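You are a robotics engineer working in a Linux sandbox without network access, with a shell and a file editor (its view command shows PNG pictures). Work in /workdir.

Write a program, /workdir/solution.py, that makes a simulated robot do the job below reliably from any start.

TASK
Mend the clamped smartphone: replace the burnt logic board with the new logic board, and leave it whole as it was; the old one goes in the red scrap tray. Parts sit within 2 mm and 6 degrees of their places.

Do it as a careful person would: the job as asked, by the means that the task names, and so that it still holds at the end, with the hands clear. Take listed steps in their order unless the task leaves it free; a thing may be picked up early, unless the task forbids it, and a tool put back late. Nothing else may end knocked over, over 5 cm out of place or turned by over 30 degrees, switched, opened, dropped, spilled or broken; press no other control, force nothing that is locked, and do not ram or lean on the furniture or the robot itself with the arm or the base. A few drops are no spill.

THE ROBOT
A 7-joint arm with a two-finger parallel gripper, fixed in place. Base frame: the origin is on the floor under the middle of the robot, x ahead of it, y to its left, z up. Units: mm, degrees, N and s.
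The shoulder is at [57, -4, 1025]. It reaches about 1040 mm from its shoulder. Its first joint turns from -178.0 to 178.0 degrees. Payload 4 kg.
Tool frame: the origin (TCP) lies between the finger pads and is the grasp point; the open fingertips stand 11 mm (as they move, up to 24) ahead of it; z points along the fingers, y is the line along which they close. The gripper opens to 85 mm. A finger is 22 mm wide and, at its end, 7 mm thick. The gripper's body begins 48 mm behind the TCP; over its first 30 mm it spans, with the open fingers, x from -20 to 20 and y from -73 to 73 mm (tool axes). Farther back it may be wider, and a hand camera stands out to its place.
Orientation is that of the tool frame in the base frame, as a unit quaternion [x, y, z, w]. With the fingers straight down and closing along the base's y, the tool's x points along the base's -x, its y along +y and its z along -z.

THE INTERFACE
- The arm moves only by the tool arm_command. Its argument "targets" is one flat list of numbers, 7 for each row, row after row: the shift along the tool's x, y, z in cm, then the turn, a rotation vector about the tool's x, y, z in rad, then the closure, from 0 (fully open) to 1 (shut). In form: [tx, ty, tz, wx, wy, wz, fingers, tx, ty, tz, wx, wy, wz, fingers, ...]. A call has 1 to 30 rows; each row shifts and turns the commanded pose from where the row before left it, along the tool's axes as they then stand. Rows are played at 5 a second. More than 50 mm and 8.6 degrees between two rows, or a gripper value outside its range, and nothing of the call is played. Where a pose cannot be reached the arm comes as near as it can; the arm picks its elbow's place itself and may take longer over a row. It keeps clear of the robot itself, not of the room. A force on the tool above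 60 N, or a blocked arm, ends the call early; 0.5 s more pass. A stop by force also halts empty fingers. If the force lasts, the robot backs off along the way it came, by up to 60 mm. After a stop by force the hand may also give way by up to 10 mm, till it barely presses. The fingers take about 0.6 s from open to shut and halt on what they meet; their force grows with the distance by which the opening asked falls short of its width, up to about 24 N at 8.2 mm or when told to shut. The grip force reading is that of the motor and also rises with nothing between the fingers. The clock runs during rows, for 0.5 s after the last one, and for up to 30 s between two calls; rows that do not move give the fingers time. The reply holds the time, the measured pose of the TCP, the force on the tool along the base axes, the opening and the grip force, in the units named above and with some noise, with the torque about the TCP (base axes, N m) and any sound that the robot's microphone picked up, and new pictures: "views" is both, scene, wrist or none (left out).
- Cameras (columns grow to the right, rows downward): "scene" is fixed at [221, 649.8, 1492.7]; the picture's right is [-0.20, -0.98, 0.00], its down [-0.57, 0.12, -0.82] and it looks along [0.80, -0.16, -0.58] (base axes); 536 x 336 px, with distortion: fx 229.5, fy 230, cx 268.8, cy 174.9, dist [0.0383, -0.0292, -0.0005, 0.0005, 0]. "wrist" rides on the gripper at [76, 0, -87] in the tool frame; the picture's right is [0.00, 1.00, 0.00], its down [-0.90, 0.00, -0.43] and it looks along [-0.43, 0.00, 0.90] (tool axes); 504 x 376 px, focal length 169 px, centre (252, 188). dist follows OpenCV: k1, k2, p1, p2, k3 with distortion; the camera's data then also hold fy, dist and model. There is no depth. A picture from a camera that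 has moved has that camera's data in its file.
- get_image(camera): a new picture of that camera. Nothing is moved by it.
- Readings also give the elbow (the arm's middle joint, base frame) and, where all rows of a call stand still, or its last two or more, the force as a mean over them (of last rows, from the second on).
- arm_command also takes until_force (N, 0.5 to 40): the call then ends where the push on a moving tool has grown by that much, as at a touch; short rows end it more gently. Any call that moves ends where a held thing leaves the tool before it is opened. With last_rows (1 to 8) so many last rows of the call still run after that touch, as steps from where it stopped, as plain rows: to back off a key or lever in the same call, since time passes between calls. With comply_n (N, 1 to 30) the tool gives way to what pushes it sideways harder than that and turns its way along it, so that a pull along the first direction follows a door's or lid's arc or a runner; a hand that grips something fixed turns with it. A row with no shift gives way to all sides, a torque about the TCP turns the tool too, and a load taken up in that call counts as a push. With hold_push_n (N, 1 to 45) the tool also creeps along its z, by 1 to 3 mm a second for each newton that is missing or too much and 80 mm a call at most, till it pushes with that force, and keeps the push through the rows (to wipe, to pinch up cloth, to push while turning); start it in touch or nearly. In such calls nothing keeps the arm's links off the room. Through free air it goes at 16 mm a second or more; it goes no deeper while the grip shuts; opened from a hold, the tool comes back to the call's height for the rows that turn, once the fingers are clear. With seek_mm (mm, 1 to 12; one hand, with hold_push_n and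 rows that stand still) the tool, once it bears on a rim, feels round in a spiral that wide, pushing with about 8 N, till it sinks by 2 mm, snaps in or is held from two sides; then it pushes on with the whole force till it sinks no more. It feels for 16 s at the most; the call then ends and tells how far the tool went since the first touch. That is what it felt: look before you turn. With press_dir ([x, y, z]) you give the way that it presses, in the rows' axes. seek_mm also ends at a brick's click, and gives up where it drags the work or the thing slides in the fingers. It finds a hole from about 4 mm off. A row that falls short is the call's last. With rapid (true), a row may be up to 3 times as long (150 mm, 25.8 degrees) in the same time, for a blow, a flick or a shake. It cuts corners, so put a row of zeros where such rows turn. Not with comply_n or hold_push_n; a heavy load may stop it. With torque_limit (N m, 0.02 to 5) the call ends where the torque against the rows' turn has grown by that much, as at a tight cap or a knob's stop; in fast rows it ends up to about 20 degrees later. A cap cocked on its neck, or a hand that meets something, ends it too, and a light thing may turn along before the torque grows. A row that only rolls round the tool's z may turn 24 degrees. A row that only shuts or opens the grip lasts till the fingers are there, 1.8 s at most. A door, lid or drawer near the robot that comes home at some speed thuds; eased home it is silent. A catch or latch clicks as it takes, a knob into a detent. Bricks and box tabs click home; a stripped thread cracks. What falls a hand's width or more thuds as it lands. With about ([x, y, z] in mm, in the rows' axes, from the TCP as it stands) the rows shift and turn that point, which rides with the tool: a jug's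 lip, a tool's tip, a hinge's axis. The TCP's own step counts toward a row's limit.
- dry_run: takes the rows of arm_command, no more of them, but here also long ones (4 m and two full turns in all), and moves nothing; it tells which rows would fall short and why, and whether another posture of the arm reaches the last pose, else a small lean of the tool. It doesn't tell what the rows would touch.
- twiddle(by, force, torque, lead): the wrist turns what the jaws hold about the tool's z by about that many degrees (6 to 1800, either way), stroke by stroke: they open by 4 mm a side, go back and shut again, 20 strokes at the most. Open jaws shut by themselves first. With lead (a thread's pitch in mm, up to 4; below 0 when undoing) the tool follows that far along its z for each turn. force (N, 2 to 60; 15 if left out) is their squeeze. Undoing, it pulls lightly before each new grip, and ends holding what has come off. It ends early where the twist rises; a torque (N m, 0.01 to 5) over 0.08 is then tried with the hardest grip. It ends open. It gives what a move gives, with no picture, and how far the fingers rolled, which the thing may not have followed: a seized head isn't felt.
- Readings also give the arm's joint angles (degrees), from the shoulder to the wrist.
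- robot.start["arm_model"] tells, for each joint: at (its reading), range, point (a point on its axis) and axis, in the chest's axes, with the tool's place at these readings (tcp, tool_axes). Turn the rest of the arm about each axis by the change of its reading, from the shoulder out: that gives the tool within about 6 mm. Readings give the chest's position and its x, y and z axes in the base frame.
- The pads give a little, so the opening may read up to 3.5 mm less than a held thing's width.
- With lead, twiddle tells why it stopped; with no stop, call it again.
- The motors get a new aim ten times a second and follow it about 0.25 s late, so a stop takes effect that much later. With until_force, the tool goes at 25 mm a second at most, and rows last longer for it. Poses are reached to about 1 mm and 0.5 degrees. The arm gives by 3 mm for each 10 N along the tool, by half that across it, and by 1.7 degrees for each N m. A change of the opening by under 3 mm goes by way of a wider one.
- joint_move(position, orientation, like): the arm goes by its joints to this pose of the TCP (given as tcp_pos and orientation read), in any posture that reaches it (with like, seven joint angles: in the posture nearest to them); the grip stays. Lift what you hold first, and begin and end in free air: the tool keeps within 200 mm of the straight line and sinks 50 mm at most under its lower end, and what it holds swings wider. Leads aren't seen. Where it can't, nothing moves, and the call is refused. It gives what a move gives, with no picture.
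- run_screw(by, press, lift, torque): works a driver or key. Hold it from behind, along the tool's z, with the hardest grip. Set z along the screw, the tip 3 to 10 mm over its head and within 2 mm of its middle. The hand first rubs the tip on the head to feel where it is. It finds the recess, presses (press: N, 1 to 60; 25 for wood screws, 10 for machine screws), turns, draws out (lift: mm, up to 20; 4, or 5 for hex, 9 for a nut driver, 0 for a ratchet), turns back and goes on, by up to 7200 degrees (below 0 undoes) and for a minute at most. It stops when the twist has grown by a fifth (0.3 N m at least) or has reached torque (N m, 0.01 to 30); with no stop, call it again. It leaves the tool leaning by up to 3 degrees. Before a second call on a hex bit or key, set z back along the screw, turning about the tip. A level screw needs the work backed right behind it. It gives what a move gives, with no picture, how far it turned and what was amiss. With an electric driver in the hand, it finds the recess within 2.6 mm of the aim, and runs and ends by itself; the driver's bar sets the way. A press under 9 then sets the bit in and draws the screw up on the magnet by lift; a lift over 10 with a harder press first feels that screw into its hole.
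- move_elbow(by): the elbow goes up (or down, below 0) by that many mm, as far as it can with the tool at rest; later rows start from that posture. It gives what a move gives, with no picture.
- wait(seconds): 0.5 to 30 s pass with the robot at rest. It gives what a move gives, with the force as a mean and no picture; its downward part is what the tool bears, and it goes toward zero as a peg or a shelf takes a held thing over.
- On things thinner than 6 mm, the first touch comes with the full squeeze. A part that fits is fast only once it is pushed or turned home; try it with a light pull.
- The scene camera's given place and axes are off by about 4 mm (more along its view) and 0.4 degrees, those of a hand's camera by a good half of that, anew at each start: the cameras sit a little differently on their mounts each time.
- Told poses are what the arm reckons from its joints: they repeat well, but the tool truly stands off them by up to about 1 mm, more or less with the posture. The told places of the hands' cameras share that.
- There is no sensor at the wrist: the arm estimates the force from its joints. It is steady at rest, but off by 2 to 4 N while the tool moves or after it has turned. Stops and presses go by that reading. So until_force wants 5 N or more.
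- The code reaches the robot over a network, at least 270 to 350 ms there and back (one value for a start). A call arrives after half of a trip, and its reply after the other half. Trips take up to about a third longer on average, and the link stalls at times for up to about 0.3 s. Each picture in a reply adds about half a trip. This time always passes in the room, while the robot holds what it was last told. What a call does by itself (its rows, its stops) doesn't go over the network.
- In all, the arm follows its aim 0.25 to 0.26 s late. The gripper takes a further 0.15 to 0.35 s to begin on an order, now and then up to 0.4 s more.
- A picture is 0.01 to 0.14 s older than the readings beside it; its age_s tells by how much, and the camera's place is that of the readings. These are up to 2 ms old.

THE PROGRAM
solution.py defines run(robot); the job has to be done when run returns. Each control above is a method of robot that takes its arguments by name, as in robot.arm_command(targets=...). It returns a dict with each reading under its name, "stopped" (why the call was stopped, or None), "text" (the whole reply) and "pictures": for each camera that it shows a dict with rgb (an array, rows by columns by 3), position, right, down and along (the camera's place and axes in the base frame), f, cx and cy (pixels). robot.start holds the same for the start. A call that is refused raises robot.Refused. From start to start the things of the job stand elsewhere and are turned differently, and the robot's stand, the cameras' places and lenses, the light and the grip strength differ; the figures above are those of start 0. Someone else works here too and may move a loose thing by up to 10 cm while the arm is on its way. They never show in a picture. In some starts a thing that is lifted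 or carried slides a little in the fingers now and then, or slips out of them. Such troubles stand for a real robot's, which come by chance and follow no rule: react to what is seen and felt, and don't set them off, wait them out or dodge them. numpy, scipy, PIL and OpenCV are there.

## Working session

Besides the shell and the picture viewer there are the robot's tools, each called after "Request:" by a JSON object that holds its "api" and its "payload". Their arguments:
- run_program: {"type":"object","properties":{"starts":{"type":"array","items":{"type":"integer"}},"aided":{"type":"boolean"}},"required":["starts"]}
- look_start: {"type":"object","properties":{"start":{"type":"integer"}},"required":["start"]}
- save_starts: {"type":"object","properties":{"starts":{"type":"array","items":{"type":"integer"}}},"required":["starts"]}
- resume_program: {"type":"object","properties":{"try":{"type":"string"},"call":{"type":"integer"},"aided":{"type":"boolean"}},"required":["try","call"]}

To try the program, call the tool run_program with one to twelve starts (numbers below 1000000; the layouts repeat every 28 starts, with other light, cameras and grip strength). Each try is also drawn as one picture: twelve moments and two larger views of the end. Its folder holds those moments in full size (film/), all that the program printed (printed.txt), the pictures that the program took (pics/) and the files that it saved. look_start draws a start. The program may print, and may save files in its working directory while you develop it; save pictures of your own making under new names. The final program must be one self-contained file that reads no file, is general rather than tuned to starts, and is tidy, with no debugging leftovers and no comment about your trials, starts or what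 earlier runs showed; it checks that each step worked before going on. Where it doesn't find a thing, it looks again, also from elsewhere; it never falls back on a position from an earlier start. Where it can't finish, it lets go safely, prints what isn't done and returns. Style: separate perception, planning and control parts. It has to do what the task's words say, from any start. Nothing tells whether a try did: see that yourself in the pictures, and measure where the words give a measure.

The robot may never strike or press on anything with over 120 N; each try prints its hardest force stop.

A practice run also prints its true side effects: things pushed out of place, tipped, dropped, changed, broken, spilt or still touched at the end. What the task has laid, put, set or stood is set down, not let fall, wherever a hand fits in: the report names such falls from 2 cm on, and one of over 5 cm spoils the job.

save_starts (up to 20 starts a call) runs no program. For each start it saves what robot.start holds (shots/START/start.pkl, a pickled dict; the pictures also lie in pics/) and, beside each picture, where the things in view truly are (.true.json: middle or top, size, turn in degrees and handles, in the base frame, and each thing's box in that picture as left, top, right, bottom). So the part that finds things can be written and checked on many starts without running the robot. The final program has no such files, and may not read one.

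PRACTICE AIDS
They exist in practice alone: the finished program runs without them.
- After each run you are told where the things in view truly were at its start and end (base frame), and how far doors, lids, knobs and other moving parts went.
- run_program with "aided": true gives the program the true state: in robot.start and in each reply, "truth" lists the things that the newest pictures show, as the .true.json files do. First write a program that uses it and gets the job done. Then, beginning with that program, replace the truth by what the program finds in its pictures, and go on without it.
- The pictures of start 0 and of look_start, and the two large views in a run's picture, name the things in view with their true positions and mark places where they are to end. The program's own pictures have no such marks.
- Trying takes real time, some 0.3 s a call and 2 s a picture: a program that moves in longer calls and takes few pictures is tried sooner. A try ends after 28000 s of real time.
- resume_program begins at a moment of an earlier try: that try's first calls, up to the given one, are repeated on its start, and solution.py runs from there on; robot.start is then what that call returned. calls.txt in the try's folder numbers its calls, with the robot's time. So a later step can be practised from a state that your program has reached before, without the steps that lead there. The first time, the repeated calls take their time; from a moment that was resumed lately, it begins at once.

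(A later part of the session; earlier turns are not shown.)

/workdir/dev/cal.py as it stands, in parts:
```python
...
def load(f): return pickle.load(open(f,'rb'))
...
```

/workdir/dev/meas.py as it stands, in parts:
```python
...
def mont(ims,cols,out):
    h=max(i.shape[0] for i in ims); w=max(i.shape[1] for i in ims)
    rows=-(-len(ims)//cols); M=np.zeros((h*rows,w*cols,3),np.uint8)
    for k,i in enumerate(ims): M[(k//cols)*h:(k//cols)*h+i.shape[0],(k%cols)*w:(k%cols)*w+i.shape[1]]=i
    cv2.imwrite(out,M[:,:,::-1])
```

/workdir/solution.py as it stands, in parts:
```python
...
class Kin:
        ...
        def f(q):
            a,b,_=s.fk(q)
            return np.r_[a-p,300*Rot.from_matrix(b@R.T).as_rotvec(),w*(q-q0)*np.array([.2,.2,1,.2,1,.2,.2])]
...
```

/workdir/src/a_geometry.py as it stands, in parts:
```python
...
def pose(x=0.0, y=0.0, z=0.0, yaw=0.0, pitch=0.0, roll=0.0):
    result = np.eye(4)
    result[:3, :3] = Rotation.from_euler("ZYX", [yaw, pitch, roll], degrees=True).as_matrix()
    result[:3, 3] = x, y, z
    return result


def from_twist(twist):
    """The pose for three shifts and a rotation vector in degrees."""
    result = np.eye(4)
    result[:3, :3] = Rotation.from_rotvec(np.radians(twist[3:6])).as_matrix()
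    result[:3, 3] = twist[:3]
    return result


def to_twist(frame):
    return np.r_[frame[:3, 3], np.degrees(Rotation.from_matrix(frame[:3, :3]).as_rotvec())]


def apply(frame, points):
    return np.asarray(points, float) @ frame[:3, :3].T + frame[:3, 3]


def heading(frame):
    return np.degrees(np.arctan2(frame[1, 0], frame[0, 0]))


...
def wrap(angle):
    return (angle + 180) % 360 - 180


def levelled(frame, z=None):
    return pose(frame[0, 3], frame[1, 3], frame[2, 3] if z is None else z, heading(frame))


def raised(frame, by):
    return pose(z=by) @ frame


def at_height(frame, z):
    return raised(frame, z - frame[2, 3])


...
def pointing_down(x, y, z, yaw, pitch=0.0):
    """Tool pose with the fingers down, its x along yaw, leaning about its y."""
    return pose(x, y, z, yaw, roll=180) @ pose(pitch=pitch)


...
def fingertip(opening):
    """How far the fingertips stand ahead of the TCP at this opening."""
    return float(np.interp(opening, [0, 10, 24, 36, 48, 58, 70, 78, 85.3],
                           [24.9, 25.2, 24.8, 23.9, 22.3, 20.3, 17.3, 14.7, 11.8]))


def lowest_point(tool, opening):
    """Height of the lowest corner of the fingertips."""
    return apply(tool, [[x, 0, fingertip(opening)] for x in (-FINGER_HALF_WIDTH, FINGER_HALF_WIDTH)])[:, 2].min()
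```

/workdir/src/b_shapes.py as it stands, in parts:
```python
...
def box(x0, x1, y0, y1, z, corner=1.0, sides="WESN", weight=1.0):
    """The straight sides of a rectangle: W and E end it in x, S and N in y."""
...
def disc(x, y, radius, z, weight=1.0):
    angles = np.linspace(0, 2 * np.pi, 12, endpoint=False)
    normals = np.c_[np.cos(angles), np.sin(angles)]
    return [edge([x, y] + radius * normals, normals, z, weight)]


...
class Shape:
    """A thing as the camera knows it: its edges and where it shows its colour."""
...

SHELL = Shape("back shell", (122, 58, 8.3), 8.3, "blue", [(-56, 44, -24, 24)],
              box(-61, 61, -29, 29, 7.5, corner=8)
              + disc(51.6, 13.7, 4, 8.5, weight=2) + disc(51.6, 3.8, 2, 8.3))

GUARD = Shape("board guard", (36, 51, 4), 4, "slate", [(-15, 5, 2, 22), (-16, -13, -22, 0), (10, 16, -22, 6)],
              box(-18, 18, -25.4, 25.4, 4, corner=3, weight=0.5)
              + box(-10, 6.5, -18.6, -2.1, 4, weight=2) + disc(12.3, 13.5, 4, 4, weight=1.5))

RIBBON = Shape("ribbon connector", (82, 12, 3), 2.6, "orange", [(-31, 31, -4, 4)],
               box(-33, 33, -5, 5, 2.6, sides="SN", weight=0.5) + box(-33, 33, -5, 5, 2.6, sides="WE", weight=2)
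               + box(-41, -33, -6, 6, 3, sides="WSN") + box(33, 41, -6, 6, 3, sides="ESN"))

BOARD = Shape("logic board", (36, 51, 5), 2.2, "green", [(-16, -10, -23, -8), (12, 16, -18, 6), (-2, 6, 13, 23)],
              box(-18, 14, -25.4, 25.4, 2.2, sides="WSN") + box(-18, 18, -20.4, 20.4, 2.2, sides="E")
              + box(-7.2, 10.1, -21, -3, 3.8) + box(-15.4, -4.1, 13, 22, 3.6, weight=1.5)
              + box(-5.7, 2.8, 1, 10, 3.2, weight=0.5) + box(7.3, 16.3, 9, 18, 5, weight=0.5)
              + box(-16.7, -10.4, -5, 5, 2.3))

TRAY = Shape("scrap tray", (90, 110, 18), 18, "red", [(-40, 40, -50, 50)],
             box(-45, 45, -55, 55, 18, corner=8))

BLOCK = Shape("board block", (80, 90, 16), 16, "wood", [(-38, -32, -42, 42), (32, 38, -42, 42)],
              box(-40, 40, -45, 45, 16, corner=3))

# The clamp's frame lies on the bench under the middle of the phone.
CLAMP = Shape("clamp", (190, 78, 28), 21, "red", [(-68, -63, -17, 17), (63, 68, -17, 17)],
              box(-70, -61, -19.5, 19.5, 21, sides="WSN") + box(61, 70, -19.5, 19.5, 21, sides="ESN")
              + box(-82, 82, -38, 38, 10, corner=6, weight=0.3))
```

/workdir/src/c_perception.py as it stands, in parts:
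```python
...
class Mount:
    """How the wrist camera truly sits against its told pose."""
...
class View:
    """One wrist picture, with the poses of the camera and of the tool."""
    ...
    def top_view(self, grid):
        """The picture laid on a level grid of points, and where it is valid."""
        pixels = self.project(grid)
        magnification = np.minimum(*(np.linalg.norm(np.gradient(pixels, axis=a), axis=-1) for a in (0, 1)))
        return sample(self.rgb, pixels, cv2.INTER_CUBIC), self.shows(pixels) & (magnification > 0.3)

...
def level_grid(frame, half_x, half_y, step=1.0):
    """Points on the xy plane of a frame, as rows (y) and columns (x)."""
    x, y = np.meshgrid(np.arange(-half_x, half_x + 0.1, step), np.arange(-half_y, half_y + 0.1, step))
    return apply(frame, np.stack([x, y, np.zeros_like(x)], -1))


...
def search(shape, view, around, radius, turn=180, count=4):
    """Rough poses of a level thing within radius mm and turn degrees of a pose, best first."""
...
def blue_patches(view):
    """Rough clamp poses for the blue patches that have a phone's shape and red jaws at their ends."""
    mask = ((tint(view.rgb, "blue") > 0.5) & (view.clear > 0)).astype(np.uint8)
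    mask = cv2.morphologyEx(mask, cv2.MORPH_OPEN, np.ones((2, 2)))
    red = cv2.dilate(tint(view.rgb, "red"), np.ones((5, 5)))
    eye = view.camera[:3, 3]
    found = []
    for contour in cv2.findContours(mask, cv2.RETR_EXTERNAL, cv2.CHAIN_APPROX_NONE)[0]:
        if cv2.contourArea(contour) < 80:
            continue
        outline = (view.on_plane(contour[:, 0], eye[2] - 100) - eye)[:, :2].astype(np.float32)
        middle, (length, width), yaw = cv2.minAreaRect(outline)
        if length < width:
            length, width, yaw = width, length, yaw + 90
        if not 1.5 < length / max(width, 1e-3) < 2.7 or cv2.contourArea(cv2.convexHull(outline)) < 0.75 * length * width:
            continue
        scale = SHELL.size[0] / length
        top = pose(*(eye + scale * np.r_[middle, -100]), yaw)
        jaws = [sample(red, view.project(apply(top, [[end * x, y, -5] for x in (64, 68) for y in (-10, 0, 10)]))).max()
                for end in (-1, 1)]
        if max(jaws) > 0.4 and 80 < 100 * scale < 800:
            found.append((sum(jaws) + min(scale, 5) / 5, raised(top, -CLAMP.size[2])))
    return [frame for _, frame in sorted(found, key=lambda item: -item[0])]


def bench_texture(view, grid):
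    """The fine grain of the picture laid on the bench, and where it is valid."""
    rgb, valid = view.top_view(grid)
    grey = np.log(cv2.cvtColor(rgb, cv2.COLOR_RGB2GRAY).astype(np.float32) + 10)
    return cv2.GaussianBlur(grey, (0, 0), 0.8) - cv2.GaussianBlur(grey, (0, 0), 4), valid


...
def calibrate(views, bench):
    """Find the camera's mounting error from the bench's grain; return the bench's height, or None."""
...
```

View /tmp/m1.png

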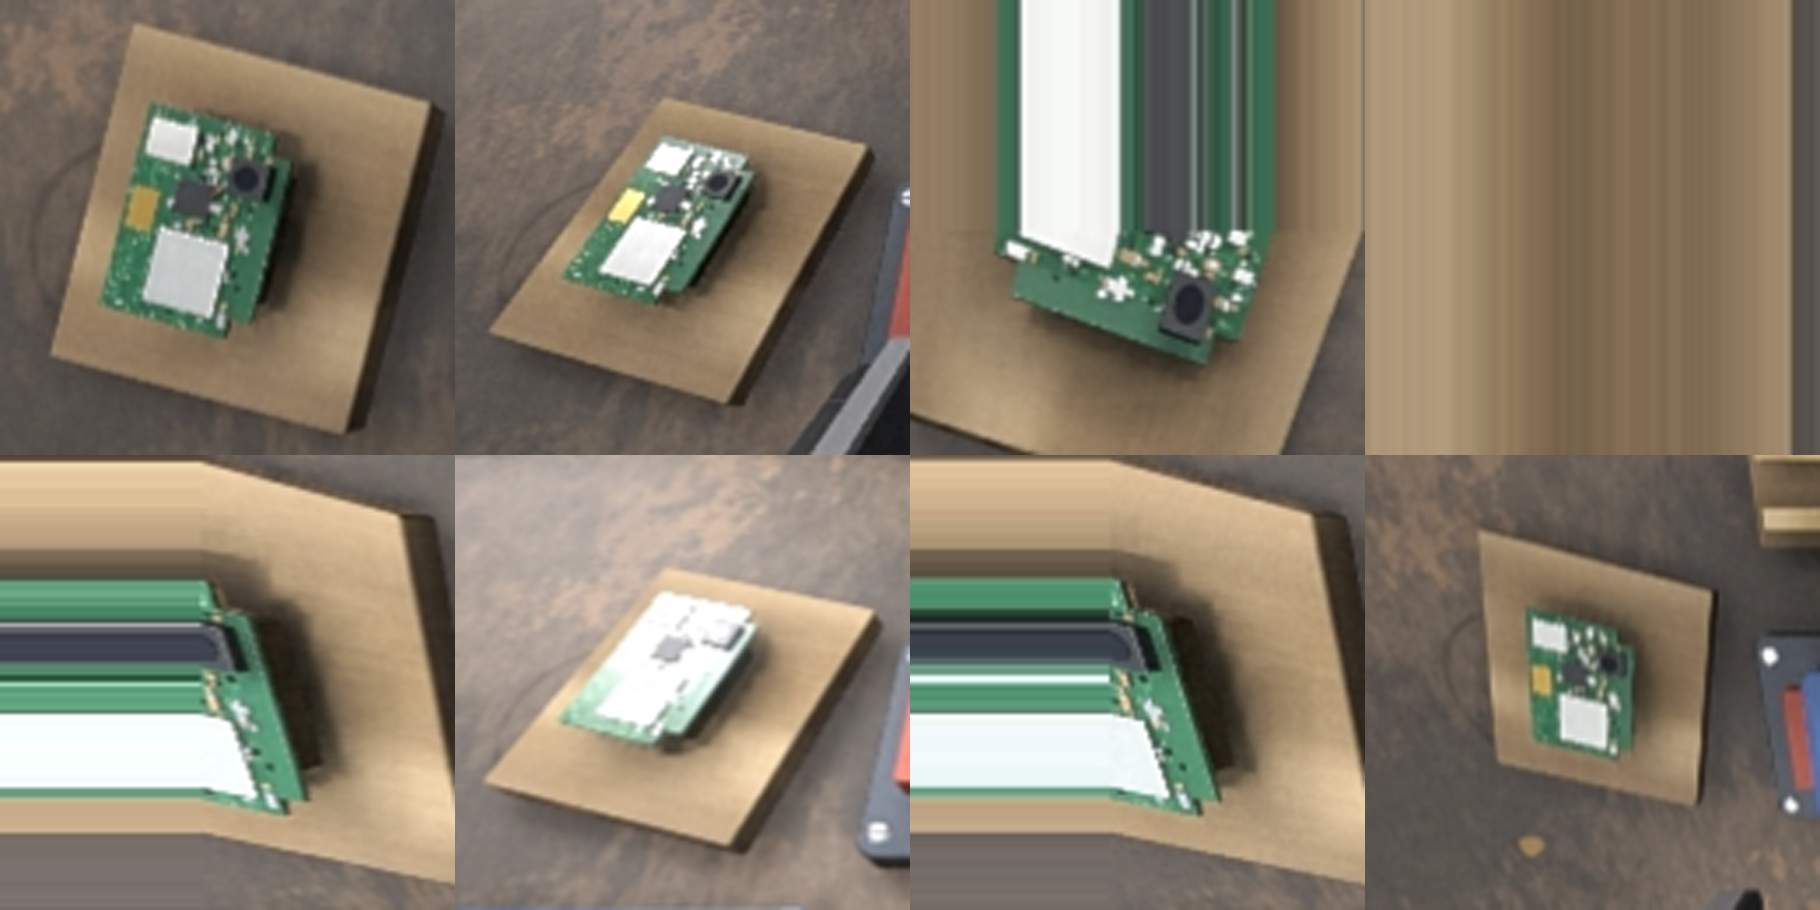

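```bash
cd /workdir; python - <<'EOF'
s=open('src/b_shapes.py').read()
a=s.index('SHELL = Shape')
s=s[:a]+'''SHELL = Shape("back shell", (122, 58, 8.3), 8.3, "blue", [(-56, 44, -24, 24)],
              box(-60.8, 60.8, -28.8, 28.8, 8.3, corner=8) + disc(51.3, 13.7, 3.8, 8.5, weight=2) + disc(51.3, 3.9, 1.7, 8.3))

GUARD = Shape("board guard", (36, 51, 4), 4, "slate", [(-15, 5, 2, 22), (-16, -13, -22, 0), (10, 16, -22, 6)],
              box(-18.2, 18.3, -25.5, 25.5, 3.8, corner=3, weight=0.4)
              + box(-10.1, 6.6, -18.6, -2.1, 4, weight=2) + disc(12.2, 13.4, 4, 3.8, weight=1.5))

RIBBON = Shape("ribbon connector", (82, 12, 3), 2.6, "orange", [(-31, 31, -4, 4)],
               box(-33, 33, -5.1, 5.1, 2.6, sides="SN", weight=0.5) + box(-33, 33, -5, 5, 2.8, sides="WE", weight=2)
               + box(-41.1, -33, -6.1, 6.1, 3, sides="WSN") + box(33, 41.1, -6.1, 6.1, 3.2, sides="ESN"))

BOARD = Shape("logic board", (36, 51, 5), 2.4, "green", [(-16, -10, -23, -8), (12, 16, -18, 6), (-2, 6, 13, 23)],
              box(-18.3, 14, -25.4, 25.4, 2.4, sides="WSN") + box(-18, 18.2, -20.4, 20.4, 2.4, sides="E")
              + box(-7.1, 10, -21, -3, 4) + box(-15.4, -4.1, 13, 22, 4, weight=1.5)
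              + box(-6.1, 2.9, 1, 10, 3.5, weight=0.5) + box(6.9, 16.2, 9, 18.3, 5, weight=0.5)
              + box(-17, -10.6, -5.1, 5.1, 2.7))

TRAY = Shape("scrap tray", (90, 110, 18), 18, "red", [(-40, 40, -50, 50)], box(-45, 45, -55, 55, 18, corner=8))

BLOCK = Shape("board block", (80, 90, 16), 7.3, "wood", [(-38, -30, -42, 42), (30, 38, -42, 42)],
              box(-40, 40, -45, 45, 7.3, corner=3))

# The clamp's frame lies on the bench under the middle of the phone.
CLAMP_SIZE = (190, 78, 28)
TRAY_FLOOR = 4.0


'''
open('src/b_shapes.py','w').write(s)
s=open('src/c_perception.py').read()
s=s.replace('CLAMP.size[2]','CLAMP_SIZE[2]')
open('src/c_perception.py','w').write(s)
EOF
cat > src/d_planning.py <<'EOF'
# =============================================================================
# Planning
# =============================================================================

@dataclass
class Grip:
    """A way to hold a part.

    The lowest point of the closed fingertips stands at x, z of the part's
    frame.  yaw turns the hand from its usual way, in which the camera is over
    the part's -x end; pitch leans it about the line on which the fingers close.
    """
    x: float
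    z: float
    pitch: float
    width: float
    opening: float
    squeeze: float = 0.0
    yaw: float = 0.0

    def tool(self, part):
        corner = pose(-FINGER_HALF_WIDTH * np.sign(self.pitch), 0, fingertip(self.width))
        return part @ pose(yaw=self.yaw) @ pointing_down(self.x, 0, self.z, 180, self.pitch) @ inv(corner)


class Workspace:
    """Where the arm can put its hand."""
    ROLL_LIMIT = 150.0

    def __init__(self, start):
        points = np.array(start["arm_model"]["point"]) + start["chest position"]
        tcp = np.array(start["arm_model"]["tcp"]) + start["chest position"]
        self.shoulder = np.r_[points[0, :2], points[1, 2]]
        self.span = np.linalg.norm(points[3] - points[1]) + np.linalg.norm(points[5] - points[3])
        self.hand = np.linalg.norm(tcp - points[5])

    def wrist(self, tool):
        return apply(tool, [0, 0, -self.hand]) - self.shoulder

    def azimuth(self, frame):
        x, y = frame[:2, 3] - self.shoulder[:2]
        return np.degrees(np.arctan2(y, x))

    def roll(self, tool):
        """About the angle of the last joint at this pose."""
        return wrap(heading(tool) - self.azimuth(tool))

    def allows(self, tool, margin=8.0):
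        return np.linalg.norm(self.wrist(tool)) < self.span - margin and abs(self.roll(tool)) < self.ROLL_LIMIT

    def pulled_in(self, tool, margin=15.0):
        """The pose, drawn toward the robot as far as the arm's length demands."""
        x, y, z = self.wrist(tool)
        excess = max(0.0, 1 - np.sqrt(max((self.span - margin) ** 2 - z * z, 0.0)) / np.hypot(x, y))
        return pose(-x * excess, -y * excess) @ tool

    def viewpoint(self, x, y, z, yaw, pitch):
        """The tool pose that puts the camera at x, y, z, or as near as it can get."""
        return self.pulled_in(pointing_down(x, y, z, yaw, pitch) @ inv(pose(*CAMERA_IN_TOOL)))

    def lookout(self, azimuth):
        """A high pose near the robot from which the camera looks down and outward."""
        x, y, _ = apply(pose(*self.shoulder, azimuth), [420, 0, 0])
        return self.viewpoint(x, y, self.shoulder[2] + 190, azimuth, 25)


EOF
cat > src/e_arm.py <<'EOF'
# =============================================================================
# Control: the arm
# =============================================================================

class Setback(Exception):
    """A step went wrong and can be tried again."""


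class Arm:
    """Moves, touches and pictures, in terms of poses."""

    def __init__(self, robot, workspace):
        self.robot, self.workspace = robot, workspace
        self.mount = Mount()
        self.sounds = []
        self.take(robot.start)
        self.aim = self.tool
        self.asked_opening = FULL_OPENING

    def take(self, reply):
        self.reply = reply
        self.tool = pose(*reply["tcp_pos"])
        self.tool[:3, :3] = Rotation.from_quat(reply["orientation"]).as_matrix()
        self.opening = reply["gripper_width"]
        for line in reply["text"].splitlines():
            if line.startswith("heard:"):
                self.sounds += [sound.strip() for sound in line[6:].split(",")]

    @property
    def lowest(self):
        return lowest_point(self.tool, self.opening)

    def view(self):
        return View(self.reply["pictures"]["wrist"], self.tool, self.opening, self.mount)

    def path(self, target, step, turn):
        """Poses from the aim to the target; the hand turns the way its last joint has room for."""
        space, start = self.workspace, self.aim
        joint = self.reply["joint angles"][6]
        spin = (space.roll(target) - (joint + wrap(space.roll(start) - joint))
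                + wrap(space.azimuth(target) - space.azimuth(start)))
        if abs(wrap(spin)) < 20:
            spin = wrap(spin)
        lean = to_twist(inv(pose(yaw=spin) @ start) @ target)[3:]
        shift = target[:3, 3] - start[:3, 3]
        count = int(max(1, np.ceil(np.linalg.norm(shift) / step), np.ceil(np.hypot(spin, 1.3 * np.linalg.norm(lean)) / turn)))
        poses = []
        for share in np.arange(1, count + 1) / count:
            poses.append(pose(yaw=share * spin) @ start @ from_twist(np.r_[0, 0, 0, share * lean]))
            poses[-1][:3, 3] = start[:3, 3] + share * shift
        return poses

    def move(self, target, step=35.0, turn=7.0, opening=None, rest=0, picture=False, **options):
        """Go straight to a pose.  Returns False if a touch ended the move early."""
        if opening is not None:
            self.asked_opening = opening
        closure = float(np.clip(1 - self.asked_opening / FULL_OPENING, 0, 1))
        poses = [self.aim] + self.path(target, step, turn) + [target] * rest
        twists = [to_twist(inv(a) @ b) for a, b in zip(poses, poses[1:])]
        rows = [[*(t[:3] / 10), *np.radians(t[3:]), closure] for t in twists]
        for first in range(0, len(rows), 30):
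            if picture and first + 30 >= len(rows):
                options["views"] = "wrist"
            self.take(self.robot.arm_command(targets=[float(v) for row in rows[first:first + 30] for v in row], **options))
            if self.reply["stopped"]:
                self.aim = self.tool
                if "left the tool" in self.reply["stopped"]:
                    raise Setback("it slipped out of the fingers")
                if "until_force" not in options:
                    raise Setback("the arm was stopped: " + self.reply["stopped"])
                return False
        self.aim = target
        if np.linalg.norm(target[:3, 3] - self.tool[:3, 3]) > 20:
            self.aim = self.tool
            raise Setback("the arm fell short of a pose")
        return True

    def home_in(self, target, tolerance=0.35, tries=3, **options):
        """Go to a pose in free air and trim the aim until the readings agree with it."""
        self.move(target, **options)
        for _ in range(tries):
            error = to_twist(inv(self.tool) @ target)
            if np.linalg.norm(error[:3]) < tolerance and np.linalg.norm(error[3:]) < 0.4:
                break
            self.move(self.aim @ from_twist(0.55 * error))
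            self.aim = target

    def lift(self, by, **options):
        return self.move(raised(self.aim, by), **options)

    def feel_down(self, depth, step=1.0, force=5.0):
        """Lower the hand until it touches.  Returns whether it did."""
        return not self.lift(-depth, step=step, until_force=force)

    def set_opening(self, opening, picture=False):
        self.move(self.aim, opening=opening, rest=3, picture=picture)

    def look(self, target=None, **options):
        self.move(self.aim if target is None else target, rest=1, picture=True, **options)
        return self.view()

    def unfold(self, target):
        """Go by the joints to a high pose, in the posture with the elbow up."""
        space = self.workspace
        like = [space.azimuth(target), 10, 0, 85, 0, 70, space.roll(target)]
        try:
            self.take(self.robot.joint_move(position=target[:3, 3].tolist(), like=[float(a) for a in like],
                                            orientation=Rotation.from_matrix(target[:3, :3]).as_quat().tolist()))
            self.aim = self.tool
        except self.robot.Refused:
            self.move(target)


EOF
cat > dev/survey.py <<'EOF'
def run(robot):
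    space=Workspace(robot.start); arm=Arm(robot,space)
    seen=blue_patches(arm.view())
    az=space.azimuth(seen[0] if seen else arm.tool)
    arm.move(space.pulled_in(at_height(arm.aim,max(arm.aim[2,3],space.shoulder[2]+100))))
    arm.unfold(space.lookout(az)); print(arm.reply['joint angles'])
    clamp=None
    for d in (0,15,-15,50,-50):
        v=arm.look(space.lookout(az+d)); c=blue_patches(v); print('cands',[to_twist(f).round() for f in c])
        ok=[f for f in c if any(np.linalg.norm(f[:3,3]-g[:3,3])<40 for g in seen)]
        if ok: clamp=ok[0]; break
        seen+=c
    if wrap(heading(clamp)-space.azimuth(clamp))>0: clamp=clamp@pose(yaw=180)
    for x,y,z,yaw,pitch in [(0,-110,250,90,25),(-90,-110,190,90,25),(70,-110,180,90,25),(0,-10,170,90,0),(-30,-60,190,180,25),(-110,-40,150,180,-10),(-70,0,160,180,0)]:
        v=arm.look(space.viewpoint(*apply(clamp,[x,y,z]),heading(clamp)+yaw,pitch)); print(arm.reply['t'],arm.reply['joint angles'],to_twist(inv(arm.tool)@v.told)[:3].round(1),to_twist(inv(arm.aim)@arm.tool).round(1))
EOF
cat > dev/build.sh <<'EOF'
#!/bin/bash
cd /workdir; cat src/*.py "$@" > solution.py
EOF
chmod +x dev/build.sh; dev/build.sh dev/survey.py; cat runs/012_start0/pics/172_wrist.json
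```

```text
{"position": [506.5, 482.1, 903.1], "right": [0.7082, 0.706, -0.0016], "down": [0.5615, -0.562, 0.6074], "along": [0.428, -0.431, -0.7945], "f": 169.0, "cx": 252.0, "cy": 188.0, "age_s": 0.033}
```

Request:
{"api": "run_program", "payload": {"starts": [13,27,10,24], "aided": true}}

```text
start 13: the program ran to its end; ended at 28 s after 10 calls; force stops 0; side effects: none; picture: runs/019_start13/film.png
truly, at the start (base frame, mm): new logic board middle [386.0, 481.0, 779.0], turned -56.0 degrees; back shell middle [516.0, 332.0, 784.0], turned -45.0 degrees; red scrap tray top [627.0, 200.0, 764.0], turned -45.0 degrees; red scrap tray middle [627.0, 200.0, 769.0], turned -45.0 degrees
truly, at the end (base frame, mm): new logic board middle [386.0, 481.0, 779.0], turned -56.0 degrees; back shell middle [516.0, 332.0, 784.0], turned -45.0 degrees; red scrap tray top [627.0, 200.0, 764.0], turned -45.0 degrees; ribbed rest middle [599.0, 387.0, 768.0], turned -45.0 degrees; red scrap tray middle [627.0, 200.0, 769.0], turned -45.0 degrees; data cable USB plug middle [555.0, 511.0, 764.0], turned -45.0 degrees; soldering iron cord middle [629.0, 490.0, 765.0]; small block rest middle [386.0, 481.0, 768.0], turned -56.0 degrees; soldering iron middle [796.0, 421.0, 785.0], turned 45.0 degrees; iron rest middle [788.0, 414.0, 776.0], turned -45.0 degrees; soldering station middle [617.0, 601.0, 783.0], turned -45.0 degrees; sim tray middle [543.0, 607.0, 761.0], turned -124.0 degrees; soldering station dial middle [578.0, 637.0, 780.0], turned to 0.0 degrees (shut 0.0, open 140.0); stencil pouch middle [572.0, 657.0, 761.0], turned -134.0 degrees; blue repair board middle [865.0, 332.0, 765.0], turned -36.0 degrees; gasket card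 middle [514.0, 674.0, 769.0], turned -132.0 degrees
truly, parts that move: soldering station dial turns from 0 (shut) to 140 (open) degrees: 0 at the start, 0 to 0 on the way, 0 at the end
[17.0, -6.9, -16.3, 107.3, -3.8, 54.5, 4.1]
cands [array([519., 330., 753.,   0.,   0., 135.])]
12.9 [12.9, 17.4, -17.3, 128.1, -9.1, 11.0, 25.0] [ 76.6  -0.2 -86.3] [ 0.5  0.8  0.5 -0.1  0.3 -0. ]
15.0 [42.6, 24.8, -2.6, 135.1, -12.9, -5.3, 13.2] [ 76.6  -0.1 -86.2] [ 0.3  0.7  0.2 -0.1  0.3 -0. ]
17.2 [-2.0, 31.6, -23.2, 127.4, 6.2, 0.8, 23.0] [ 76.6   0.  -86.4] [ 0.7  0.7 -0.4 -0.2  0.  -0.1]
19.4 [28.5, 37.3, -8.6, 96.3, 7.6, 46.9, 4.4] [ 76.7  -0.4 -86.7] [ 0.7  0.8 -0.6 -0.3  0.1 -0.1]
23.3 [-4.2, 57.0, -48.8, 82.2, 17.6, 60.8, 94.9] [ 75.8   0.7 -87. ] [-0.6  1.2 -0.2  0.  -0.4 -0.1]
25.9 [25.9, 45.6, -29.2, 87.8, 37.2, 57.2, 65.3] [ 75.9   0.8 -86.6] [-1.2  1.2 -0.7 -0.  -0.1 -0.4]
27.5 [17.5, 52.1, -34.5, 76.3, 30.8, 60.9, 78.5] [ 75.9   1.  -86.7] [-0.5  1.  -0.5 -0.  -0.1 -0.2]

start 27: the program ran to its end; ended at 30 s after 11 calls; force stops 0; side effects: none; picture: runs/019_start27/film.png
truly, at the start (base frame, mm): new logic board middle [358.0, 651.0, 779.0], turned -41.0 degrees; back shell middle [516.0, 545.0, 784.0], turned -45.0 degrees; red scrap tray top [627.0, 412.0, 764.0], turned -45.0 degrees
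truly, at the end (base frame, mm): new logic board middle [358.0, 651.0, 779.0], turned -41.0 degrees; back shell middle [516.0, 545.0, 784.0], turned -45.0 degrees; red scrap tray top [627.0, 412.0, 764.0], turned -45.0 degrees; ribbed rest middle [599.0, 599.0, 768.0], turned -45.0 degrees; red scrap tray middle [627.0, 412.0, 769.0], turned -45.0 degrees; data cable USB plug middle [555.0, 723.0, 764.0], turned -45.0 degrees; small block rest middle [358.0, 651.0, 768.0], turned -41.0 degrees; soldering iron cord middle [629.0, 702.0, 765.0]; soldering iron middle [796.0, 634.0, 785.0], turned 45.0 degrees; iron rest middle [788.0, 626.0, 776.0], turned -45.0 degrees; soldering station middle [617.0, 813.0, 783.0], turned -45.0 degrees; soldering tile middle [891.0, 524.0, 761.0], turned -45.0 degrees; parts tray middle [519.0, 919.0, 770.0], turned -132.0 degrees; reworked board middle [916.0, 499.0, 764.0], turned -52.0 degrees; rosin tub lid middle [653.0, 921.0, 784.0], turned -95.0 degrees; data cable middle [358.0, 915.0, 762.0]
[49.7, -7.2, -18.0, 107.4, -4.8, 54.3, 5.5]
cands [array([507., 537., 770.,   0.,   0., 135.])]
cands [array([508., 540., 767.,   0.,   0., 135.])]
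13.6 [50.2, 28.1, -4.8, 104.0, 15.5, 24.2, -22.0] [ 75.3  -0.5 -87.2] [-0.7  1.   0.4 -0.2 -0.1  0. ]
15.6 [68.1, 36.1, 4.7, 103.3, 18.4, 18.2, -36.3] [ 75.   -1.1 -87.3] [-0.9  1.5  0.6 -0.3 -0.2  0. ]
17.7 [38.9, 35.1, -7.4, 109.0, 20.3, 11.9, -18.1] [ 74.9  -0.3 -87.2] [-1.1  1.6 -0.4 -0.3 -0.2  0. ]
19.9 [46.6, 52.0, -9.8, 62.4, 8.7, 66.4, -11.4] [ 75.1  -0.7 -87. ] [-0.4  0.6  0.6 -0.3 -0.1  0. ]
23.9 [22.6, 64.7, -45.4, 55.0, 16.4, 69.6, 83.1] [ 76.3  -0.7 -86.4] [-1.4 -0.7 -0.3  0.3 -0.3  0.2]
27.2 [48.7, 63.7, -26.4, 42.6, 33.7, 81.5, 66.4] [ 76.3  -0.7 -86.9] [-2.6  0.   1.2  0.1 -0.3  0. ]
29.6 [43.6, 69.8, -30.5, 28.7, 28.8, 85.2, 77.0] [ 76.5  -0.5 -86.8] [-1.8 -0.4  0.   0.  -0.3  0.2]

start 10: the program ran to its end; ended at 27 s after 10 calls; force stops 0; side effects: none; picture: runs/019_start10/film.png
truly, at the start (base frame, mm): new logic board middle [384.0, 551.0, 779.0], turned -50.0 degrees; back shell middle [481.0, 368.0, 784.0], turned -45.0 degrees; red scrap tray top [592.0, 236.0, 764.0], turned -45.0 degrees; small block rest middle [384.0, 551.0, 768.0], turned -50.0 degrees; ribbed rest middle [563.0, 422.0, 768.0], turned -45.0 degrees; data cable USB plug middle [520.0, 547.0, 764.0], turned -45.0 degrees; red scrap tray middle [592.0, 236.0, 769.0], turned -45.0 degrees; soldering iron cord middle [593.0, 526.0, 765.0]; sim tray middle [507.0, 643.0, 761.0], turned -124.0 degrees
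truly, at the end (base frame, mm): new logic board middle [384.0, 551.0, 779.0], turned -50.0 degrees; back shell middle [481.0, 368.0, 784.0], turned -45.0 degrees; red scrap tray top [592.0, 236.0, 764.0], turned -45.0 degrees; ribbed rest middle [563.0, 422.0, 768.0], turned -45.0 degrees; red scrap tray middle [592.0, 236.0, 769.0], turned -45.0 degrees; data cable USB plug middle [520.0, 547.0, 764.0], turned -45.0 degrees; soldering iron cord middle [593.0, 526.0, 765.0]; small block rest middle [384.0, 551.0, 768.0], turned -50.0 degrees; soldering iron middle [761.0, 457.0, 785.0], turned 45.0 degrees; iron rest middle [753.0, 449.0, 776.0], turned -45.0 degrees; soldering station middle [581.0, 636.0, 783.0], turned -45.0 degrees; blue repair board middle [829.0, 367.0, 765.0], turned -36.0 degrees; soldering tile middle [855.0, 347.0, 761.0], turned -45.0 degrees; reworked board middle [880.0, 322.0, 764.0], turned -52.0 degrees; glass dish middle [813.0, 601.0, 776.0], turned -45.0 degrees; data cable middle [323.0, 738.0, 762.0]
[25.3, -6.9, -13.1, 107.4, -3.4, 54.4, 3.9]
cands [array([486., 365., 747.,   0.,   0., 135.])]
12.2 [26.6, 16.7, -11.7, 129.9, 1.7, 9.2, 6.4] [ 74.7  -0.1 -87.1] [-0.7 -0.  -0.  -0.4 -0.4  0.2]
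14.2 [60.3, 26.0, 8.4, 134.4, -2.1, -4.5, -6.4] [ 74.7  -0.4 -87.1] [-0.8  1.7  0.1 -0.4 -0.4  0.2]
16.4 [11.0, 30.0, -15.7, 131.1, 19.3, -3.9, 2.5] [ 74.6  -0.5 -87.5] [-0.1  1.5 -1.1 -0.2 -0.   0.2]
18.6 [28.8, 38.4, -16.8, 97.3, 14.6, 46.7, -7.1] [ 74.7  -0.4 -87. ] [-0.1  0.6 -0.7 -0.2 -0.2  0.1]
22.6 [-3.4, 59.7, -56.5, 86.0, 25.8, 58.5, 84.1] [ 75.8  -1.1 -86.7] [-1.3  0.1 -1.1 -0.  -0.4  0.1]
25.2 [27.6, 48.4, -36.4, 87.6, 43.3, 60.6, 55.5] [ 76.1  -0.7 -86.7] [-1.6  0.5 -0.2  0.  -0.4 -0. ]
26.7 [19.2, 54.2, -41.3, 77.6, 37.6, 62.3, 68.8] [ 76.1  -0.7 -86.6] [-1.3  0.2 -0.7  0.2 -0.4  0.3]

start 24: the program ran to its end; ended at 31 s after 11 calls; force stops 0; side effects: none; picture: runs/019_start24/film.png
truly, at the start (base frame, mm): new logic board middle [407.0, 625.0, 779.0], turned -69.0 degrees; back shell middle [516.0, 474.0, 784.0], turned -45.0 degrees; red scrap tray top [627.0, 342.0, 764.0], turned -45.0 degrees; board change leaflet middle [854.0, 178.0, 893.0], turned -46.0 degrees; red scrap tray middle [627.0, 342.0, 769.0], turned -45.0 degrees
truly, at the end (base frame, mm): new logic board middle [407.0, 625.0, 779.0], turned -69.0 degrees; back shell middle [516.0, 474.0, 784.0], turned -45.0 degrees; red scrap tray top [627.0, 342.0, 764.0], turned -45.0 degrees; ribbed rest middle [599.0, 528.0, 768.0], turned -45.0 degrees; red scrap tray middle [627.0, 342.0, 769.0], turned -45.0 degrees; data cable USB plug middle [555.0, 653.0, 764.0], turned -45.0 degrees; small block rest middle [407.0, 625.0, 768.0], turned -69.0 degrees; soldering iron cord middle [629.0, 632.0, 765.0]; soldering iron middle [796.0, 563.0, 785.0], turned 45.0 degrees; soldering station middle [617.0, 742.0, 783.0], turned -45.0 degrees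; iron rest middle [788.0, 555.0, 776.0], turned -45.0 degrees; blue repair board middle [865.0, 473.0, 765.0], turned -36.0 degrees; soldering tile middle [891.0, 453.0, 761.0], turned -45.0 degrees; parts tray middle [519.0, 848.0, 770.0], turned -132.0 degrees; reworked board middle [916.0, 428.0, 764.0], turned -52.0 degrees; data cable middle [358.0, 844.0, 762.0]
[-16.2, -6.9, -16.5, 107.2, -3.6, 54.5, 4.1]
cands [array([948., 227., 617.,   0.,   0., 111.]), array([510., 472., 756.,   0.,   0., 134.])]
cands [array([946.,  37., 741.,   0.,   0., 135.]), array([948., 168., 632.,   0.,   0., 113.]), array([511., 471., 757.,   0.,   0., 135.])]
16.3 [29.3, 25.8, -23.6, 113.5, 34.0, 20.4, -33.2] [ 74.9  -1.1 -87. ] [ 1.4 -1.2 -0.9  0.2  0.1  0.2]
18.3 [57.8, 32.0, -3.2, 115.1, 42.2, 11.5, -54.9] [ 75.4  -0.7 -86.7] [ 2.  -1.3 -1.4  0.2  0.1  0.2]
20.4 [23.8, 34.1, -17.3, 116.7, 45.4, 7.7, -34.9] [ 75.2  -0.8 -87. ] [ 1.7 -1.1 -1.1  0.2  0.1  0.3]
22.6 [31.6, 49.2, -28.6, 76.0, 24.6, 60.6, -18.3] [ 75.2  -0.7 -86.4] [ 1.3 -0.7 -1.8 -0.   0.4 -0. ]
26.5 [8.9, 68.3, -63.5, 66.6, 33.4, 68.7, 76.6] [ 76.7  -0.3 -86.7] [ 1.3  0.6 -1.2 -0.   0.4 -0.1]
29.1 [35.0, 60.5, -44.7, 61.4, 48.6, 77.1, 57.3] [ 76.8  -0.4 -86.6] [ 0.   1.8 -3.2  0.   0.3  0.2]
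30.6 [30.0, 65.9, -48.4, 50.2, 44.2, 78.3, 69.4] [ 76.4  -0.5 -86.8] [ 0.9  1.6 -1.7  0.  -0.   0. ]
```

```bash
cd /workdir; cat >> dev/t.py <<'EOF'
def runviews(run,mount,openings=None):
    out={}
    for f in sorted(glob.glob(f'/workdir/runs/{run}/pics/*_wrist.png')):
        pic=json.load(open(f[:-3]+'json')); pic['rgb']=cv2.imread(f)[:,:,::-1].copy(); n=int(os.path.basename(f).split('_')[0])
        v=mkview(pic,(openings or {}).get(n,85),mount); v.name=n; v.pic=pic; out[n]=v
    return out
EOF
cat > /tmp/t.py <<'EOF'
exec(open('/workdir/dev/t.py').read())
ims=[];raw=[]
for run,c in [('019_start13',(519,330,753)),('019_start27',(508,540,767)),('019_start10',(486,365,747)),('019_start24',(511,471,757))]:
    m=Mount(); vs=list(runviews(run,m).values())[-7:]; t=time.time()
    g=pose(*c,-45)
    best=max((fit(SHELL,vs[:3],p,[5,5,10,.1,.1,3],reaches=(8,6,4,3,2)) for p in search(SHELL,vs[0],raised(g,19.6),25)),key=lambda f:f.score)
    print(run,fs(best),time.time()-t)
    z=calibrate(vs,raised(levelled(best.pose),-19.6)); print('   ',z,to_twist(m.error),time.time()-t)
    f=fit(SHELL,vs,best.pose,[5,5,5,.01,.01,3]); print('   ',fs(f),'over bench',f.pose[2,3]-z)
    for v in vs: print('       ',to_twist(inv(f.pose)@fit(SHELL,[v],f.pose,[2,2,.01,.01,.01,2]).pose)[[0,1,5]])
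    B=levelled(f.pose,z)@pose(-60,-40); grid=level_grid(B,300,130)
    T=[bench_texture(v,grid) for v in vs]; num=0;den=0
    for i in range(len(vs)):
        for j in range(i):
            ok=cv2.erode((T[i][1]&T[j][1]).astype(np.uint8),np.ones((9,9)))
            bl=lambda a:cv2.GaussianBlur(a,(0,0),3)
            num=num+ok*bl((T[i][0]-T[j][0])**2)/(bl(T[i][0]**2+T[j][0]**2)+0.01**2); den=den+ok
    d=num/np.maximum(den,1)+(den==0)
    ims+=[vs[0].top_view(grid)[0][::-1],cv2.applyColorMap((np.clip(d,0,1)*255).astype(np.uint8),cv2.COLORMAP_JET)[::-1,:,::-1],vs[4].top_view(grid)[0][::-1]]
mont(ims,3)
EOF
python /tmp/t.py; grep -a -n "" runs/006_start0/printed.txt | head -8 | cut -c1-200
```

```text
019_start13 [518.55 332.49 778.5   -0.15  -0.12 -44.99] e0.94 c0.98 s1.00 1.0097301006317139
    760.1394053280759 [-1.6   1.58 -0.41  0.25  0.04 -0.16] 4.165437459945679
    [516.75 333.19 779.4   -0.15  -0.12 -44.91] e0.94 c0.96 s1.00 over bench 19.255798273015557
        [-0.02 -0.13 -0.13]
        [-0.5   0.17  0.17]
        [ 0.33 -0.19  0.02]
        [0.01 0.06 0.04]
        [-0.33 -0.11 -0.04]
        [ 0.11  0.04 -0.19]
        [ 0.05  0.23 -0.2 ]
019_start27 [515.25 545.1  779.17   0.16  -0.09 -44.97] e0.96 c0.96 s1.00 0.7443528175354004
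    760.0579741892034 [-0.47 -0.79 -1.54 -0.21  0.09 -0.01] 3.137303352355957
    [515.4  545.5  779.95   0.16  -0.09 -44.94] e0.98 c0.95 s1.00 over bench 19.896422783548587
        [ 0.27  0.43 -0.09]
        [-0.16 -0.1  -0.01]
        [-0.11 -0.09  0.07]
        [ 0.04 -0.02  0.02]
        [-0.2  -0.11  0.01]
        [ 0.14  0.   -0.01]
        [ 0.    0.22 -0.22]
019_start10 [479.51 364.82 781.56  -0.01  -0.02 -44.76] e0.92 c0.92 s1.00 0.7903335094451904
    759.4497849023617 [-1.13 -2.18  2.01 -0.04 -0.26  0.23] 3.4356930255889893
    [479.89 367.75 779.13  -0.02  -0.02 -45.18] e0.93 c0.90 s1.00 over bench 19.68358763411834
        [-0.11 -0.17 -0.02]
        [ 0.55 -0.48  0.07]
        [-0.16  0.32 -0.16]
        [-0.17 -0.04 -0.17]
        [0.02 0.04 0.28]
        [-0.08 -0.09  0.02]
        [ 0.35  0.07 -0.11]
019_start24 [512.81 475.43 779.43  -0.01  -0.11 -44.72] e0.82 c0.98 s1.00 0.7752511501312256
    760.0836646854502 [ 1.61 -0.05 -0.18  0.13  0.03  0.28] 3.350137948989868
    [515.03 474.48 779.38  -0.01  -0.11 -45.07] e0.95 c0.96 s1.00 over bench 19.29890352860184
        [-0.11 -0.51  0.19]
        [-0.07  0.27  0.46]
        [ 0.04 -0.04 -0.07]
        [-0.04  0.03 -0.04]
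        [-0.15 -0.12 -0.12]
        [ 0.03 -0.03  0.04]
        [0.58 0.07 0.02]
1: t 4.3 p [494.7, 382.0, 860.0] cmd [494.7 382.  860. ] F [1.1, 0.3, 0.7] T [0.02, 0.31, 0.03] w 85.3 gf 0.1 q [41.6, 45.7, 0.8, 72.5, -0.7, 61.7, 94.3] stop None
2:w85 t 9.2 p [494.7, 382.1, 799.7] cmd [494.8 382.  800. ] F [0.9, 0.7, 4.6] T [-0.08, 0.38, -0.05] w 85.3 gf 0.1 q [52.8, 51.6, 22.1, 75.9, -20.5, 56.7, 18.3] stop None
3:STOPPED stopped in row 18: the force on the tool changed by as much as was asked; the commanded pose now lies on the row's line, as far along as the tool got
4:touch t 13.7 p [494.9, 382.1, 771.8] cmd [494.9 382.1 771.8] F [0.8, -0.1, 0.3] T [-0.09, 0.02, -0.12] w 85.3 gf 0.8 q [52.3, 53.9, 21.1, 76.7, -21.0, 53.4, 18.7] stop stopped in row 18: the force o
5:     ["stopped in row 18: the force on the tool changed by as much as was asked; the commanded pose now lies on the row's line, as far along as the tool got"]
6:rest t 15.0 p [495.0, 382.1, 771.8] cmd [494.9 382.1 771.8] F [0.9, 0.3, 0.5] T [-0.14, 0.02, -0.1] w 85.3 gf 0.0 q [52.3, 53.9, 21.1, 76.7, -21.0, 53.5, 18.7] stop None
7:     ['mean force: [0.87, 0.16, 0.51]']
8:w58 t 18.3 p [494.5, 381.5, 794.9] cmd [494.8 382.  795. ] F [0.3, 0.2, -1.4] T [-0.1, 0.05, -0.11] w 58.0 gf 0.0 q [52.5, 51.8, 21.6, 76.2, -20.2, 55.9, 17.7] stop None
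```

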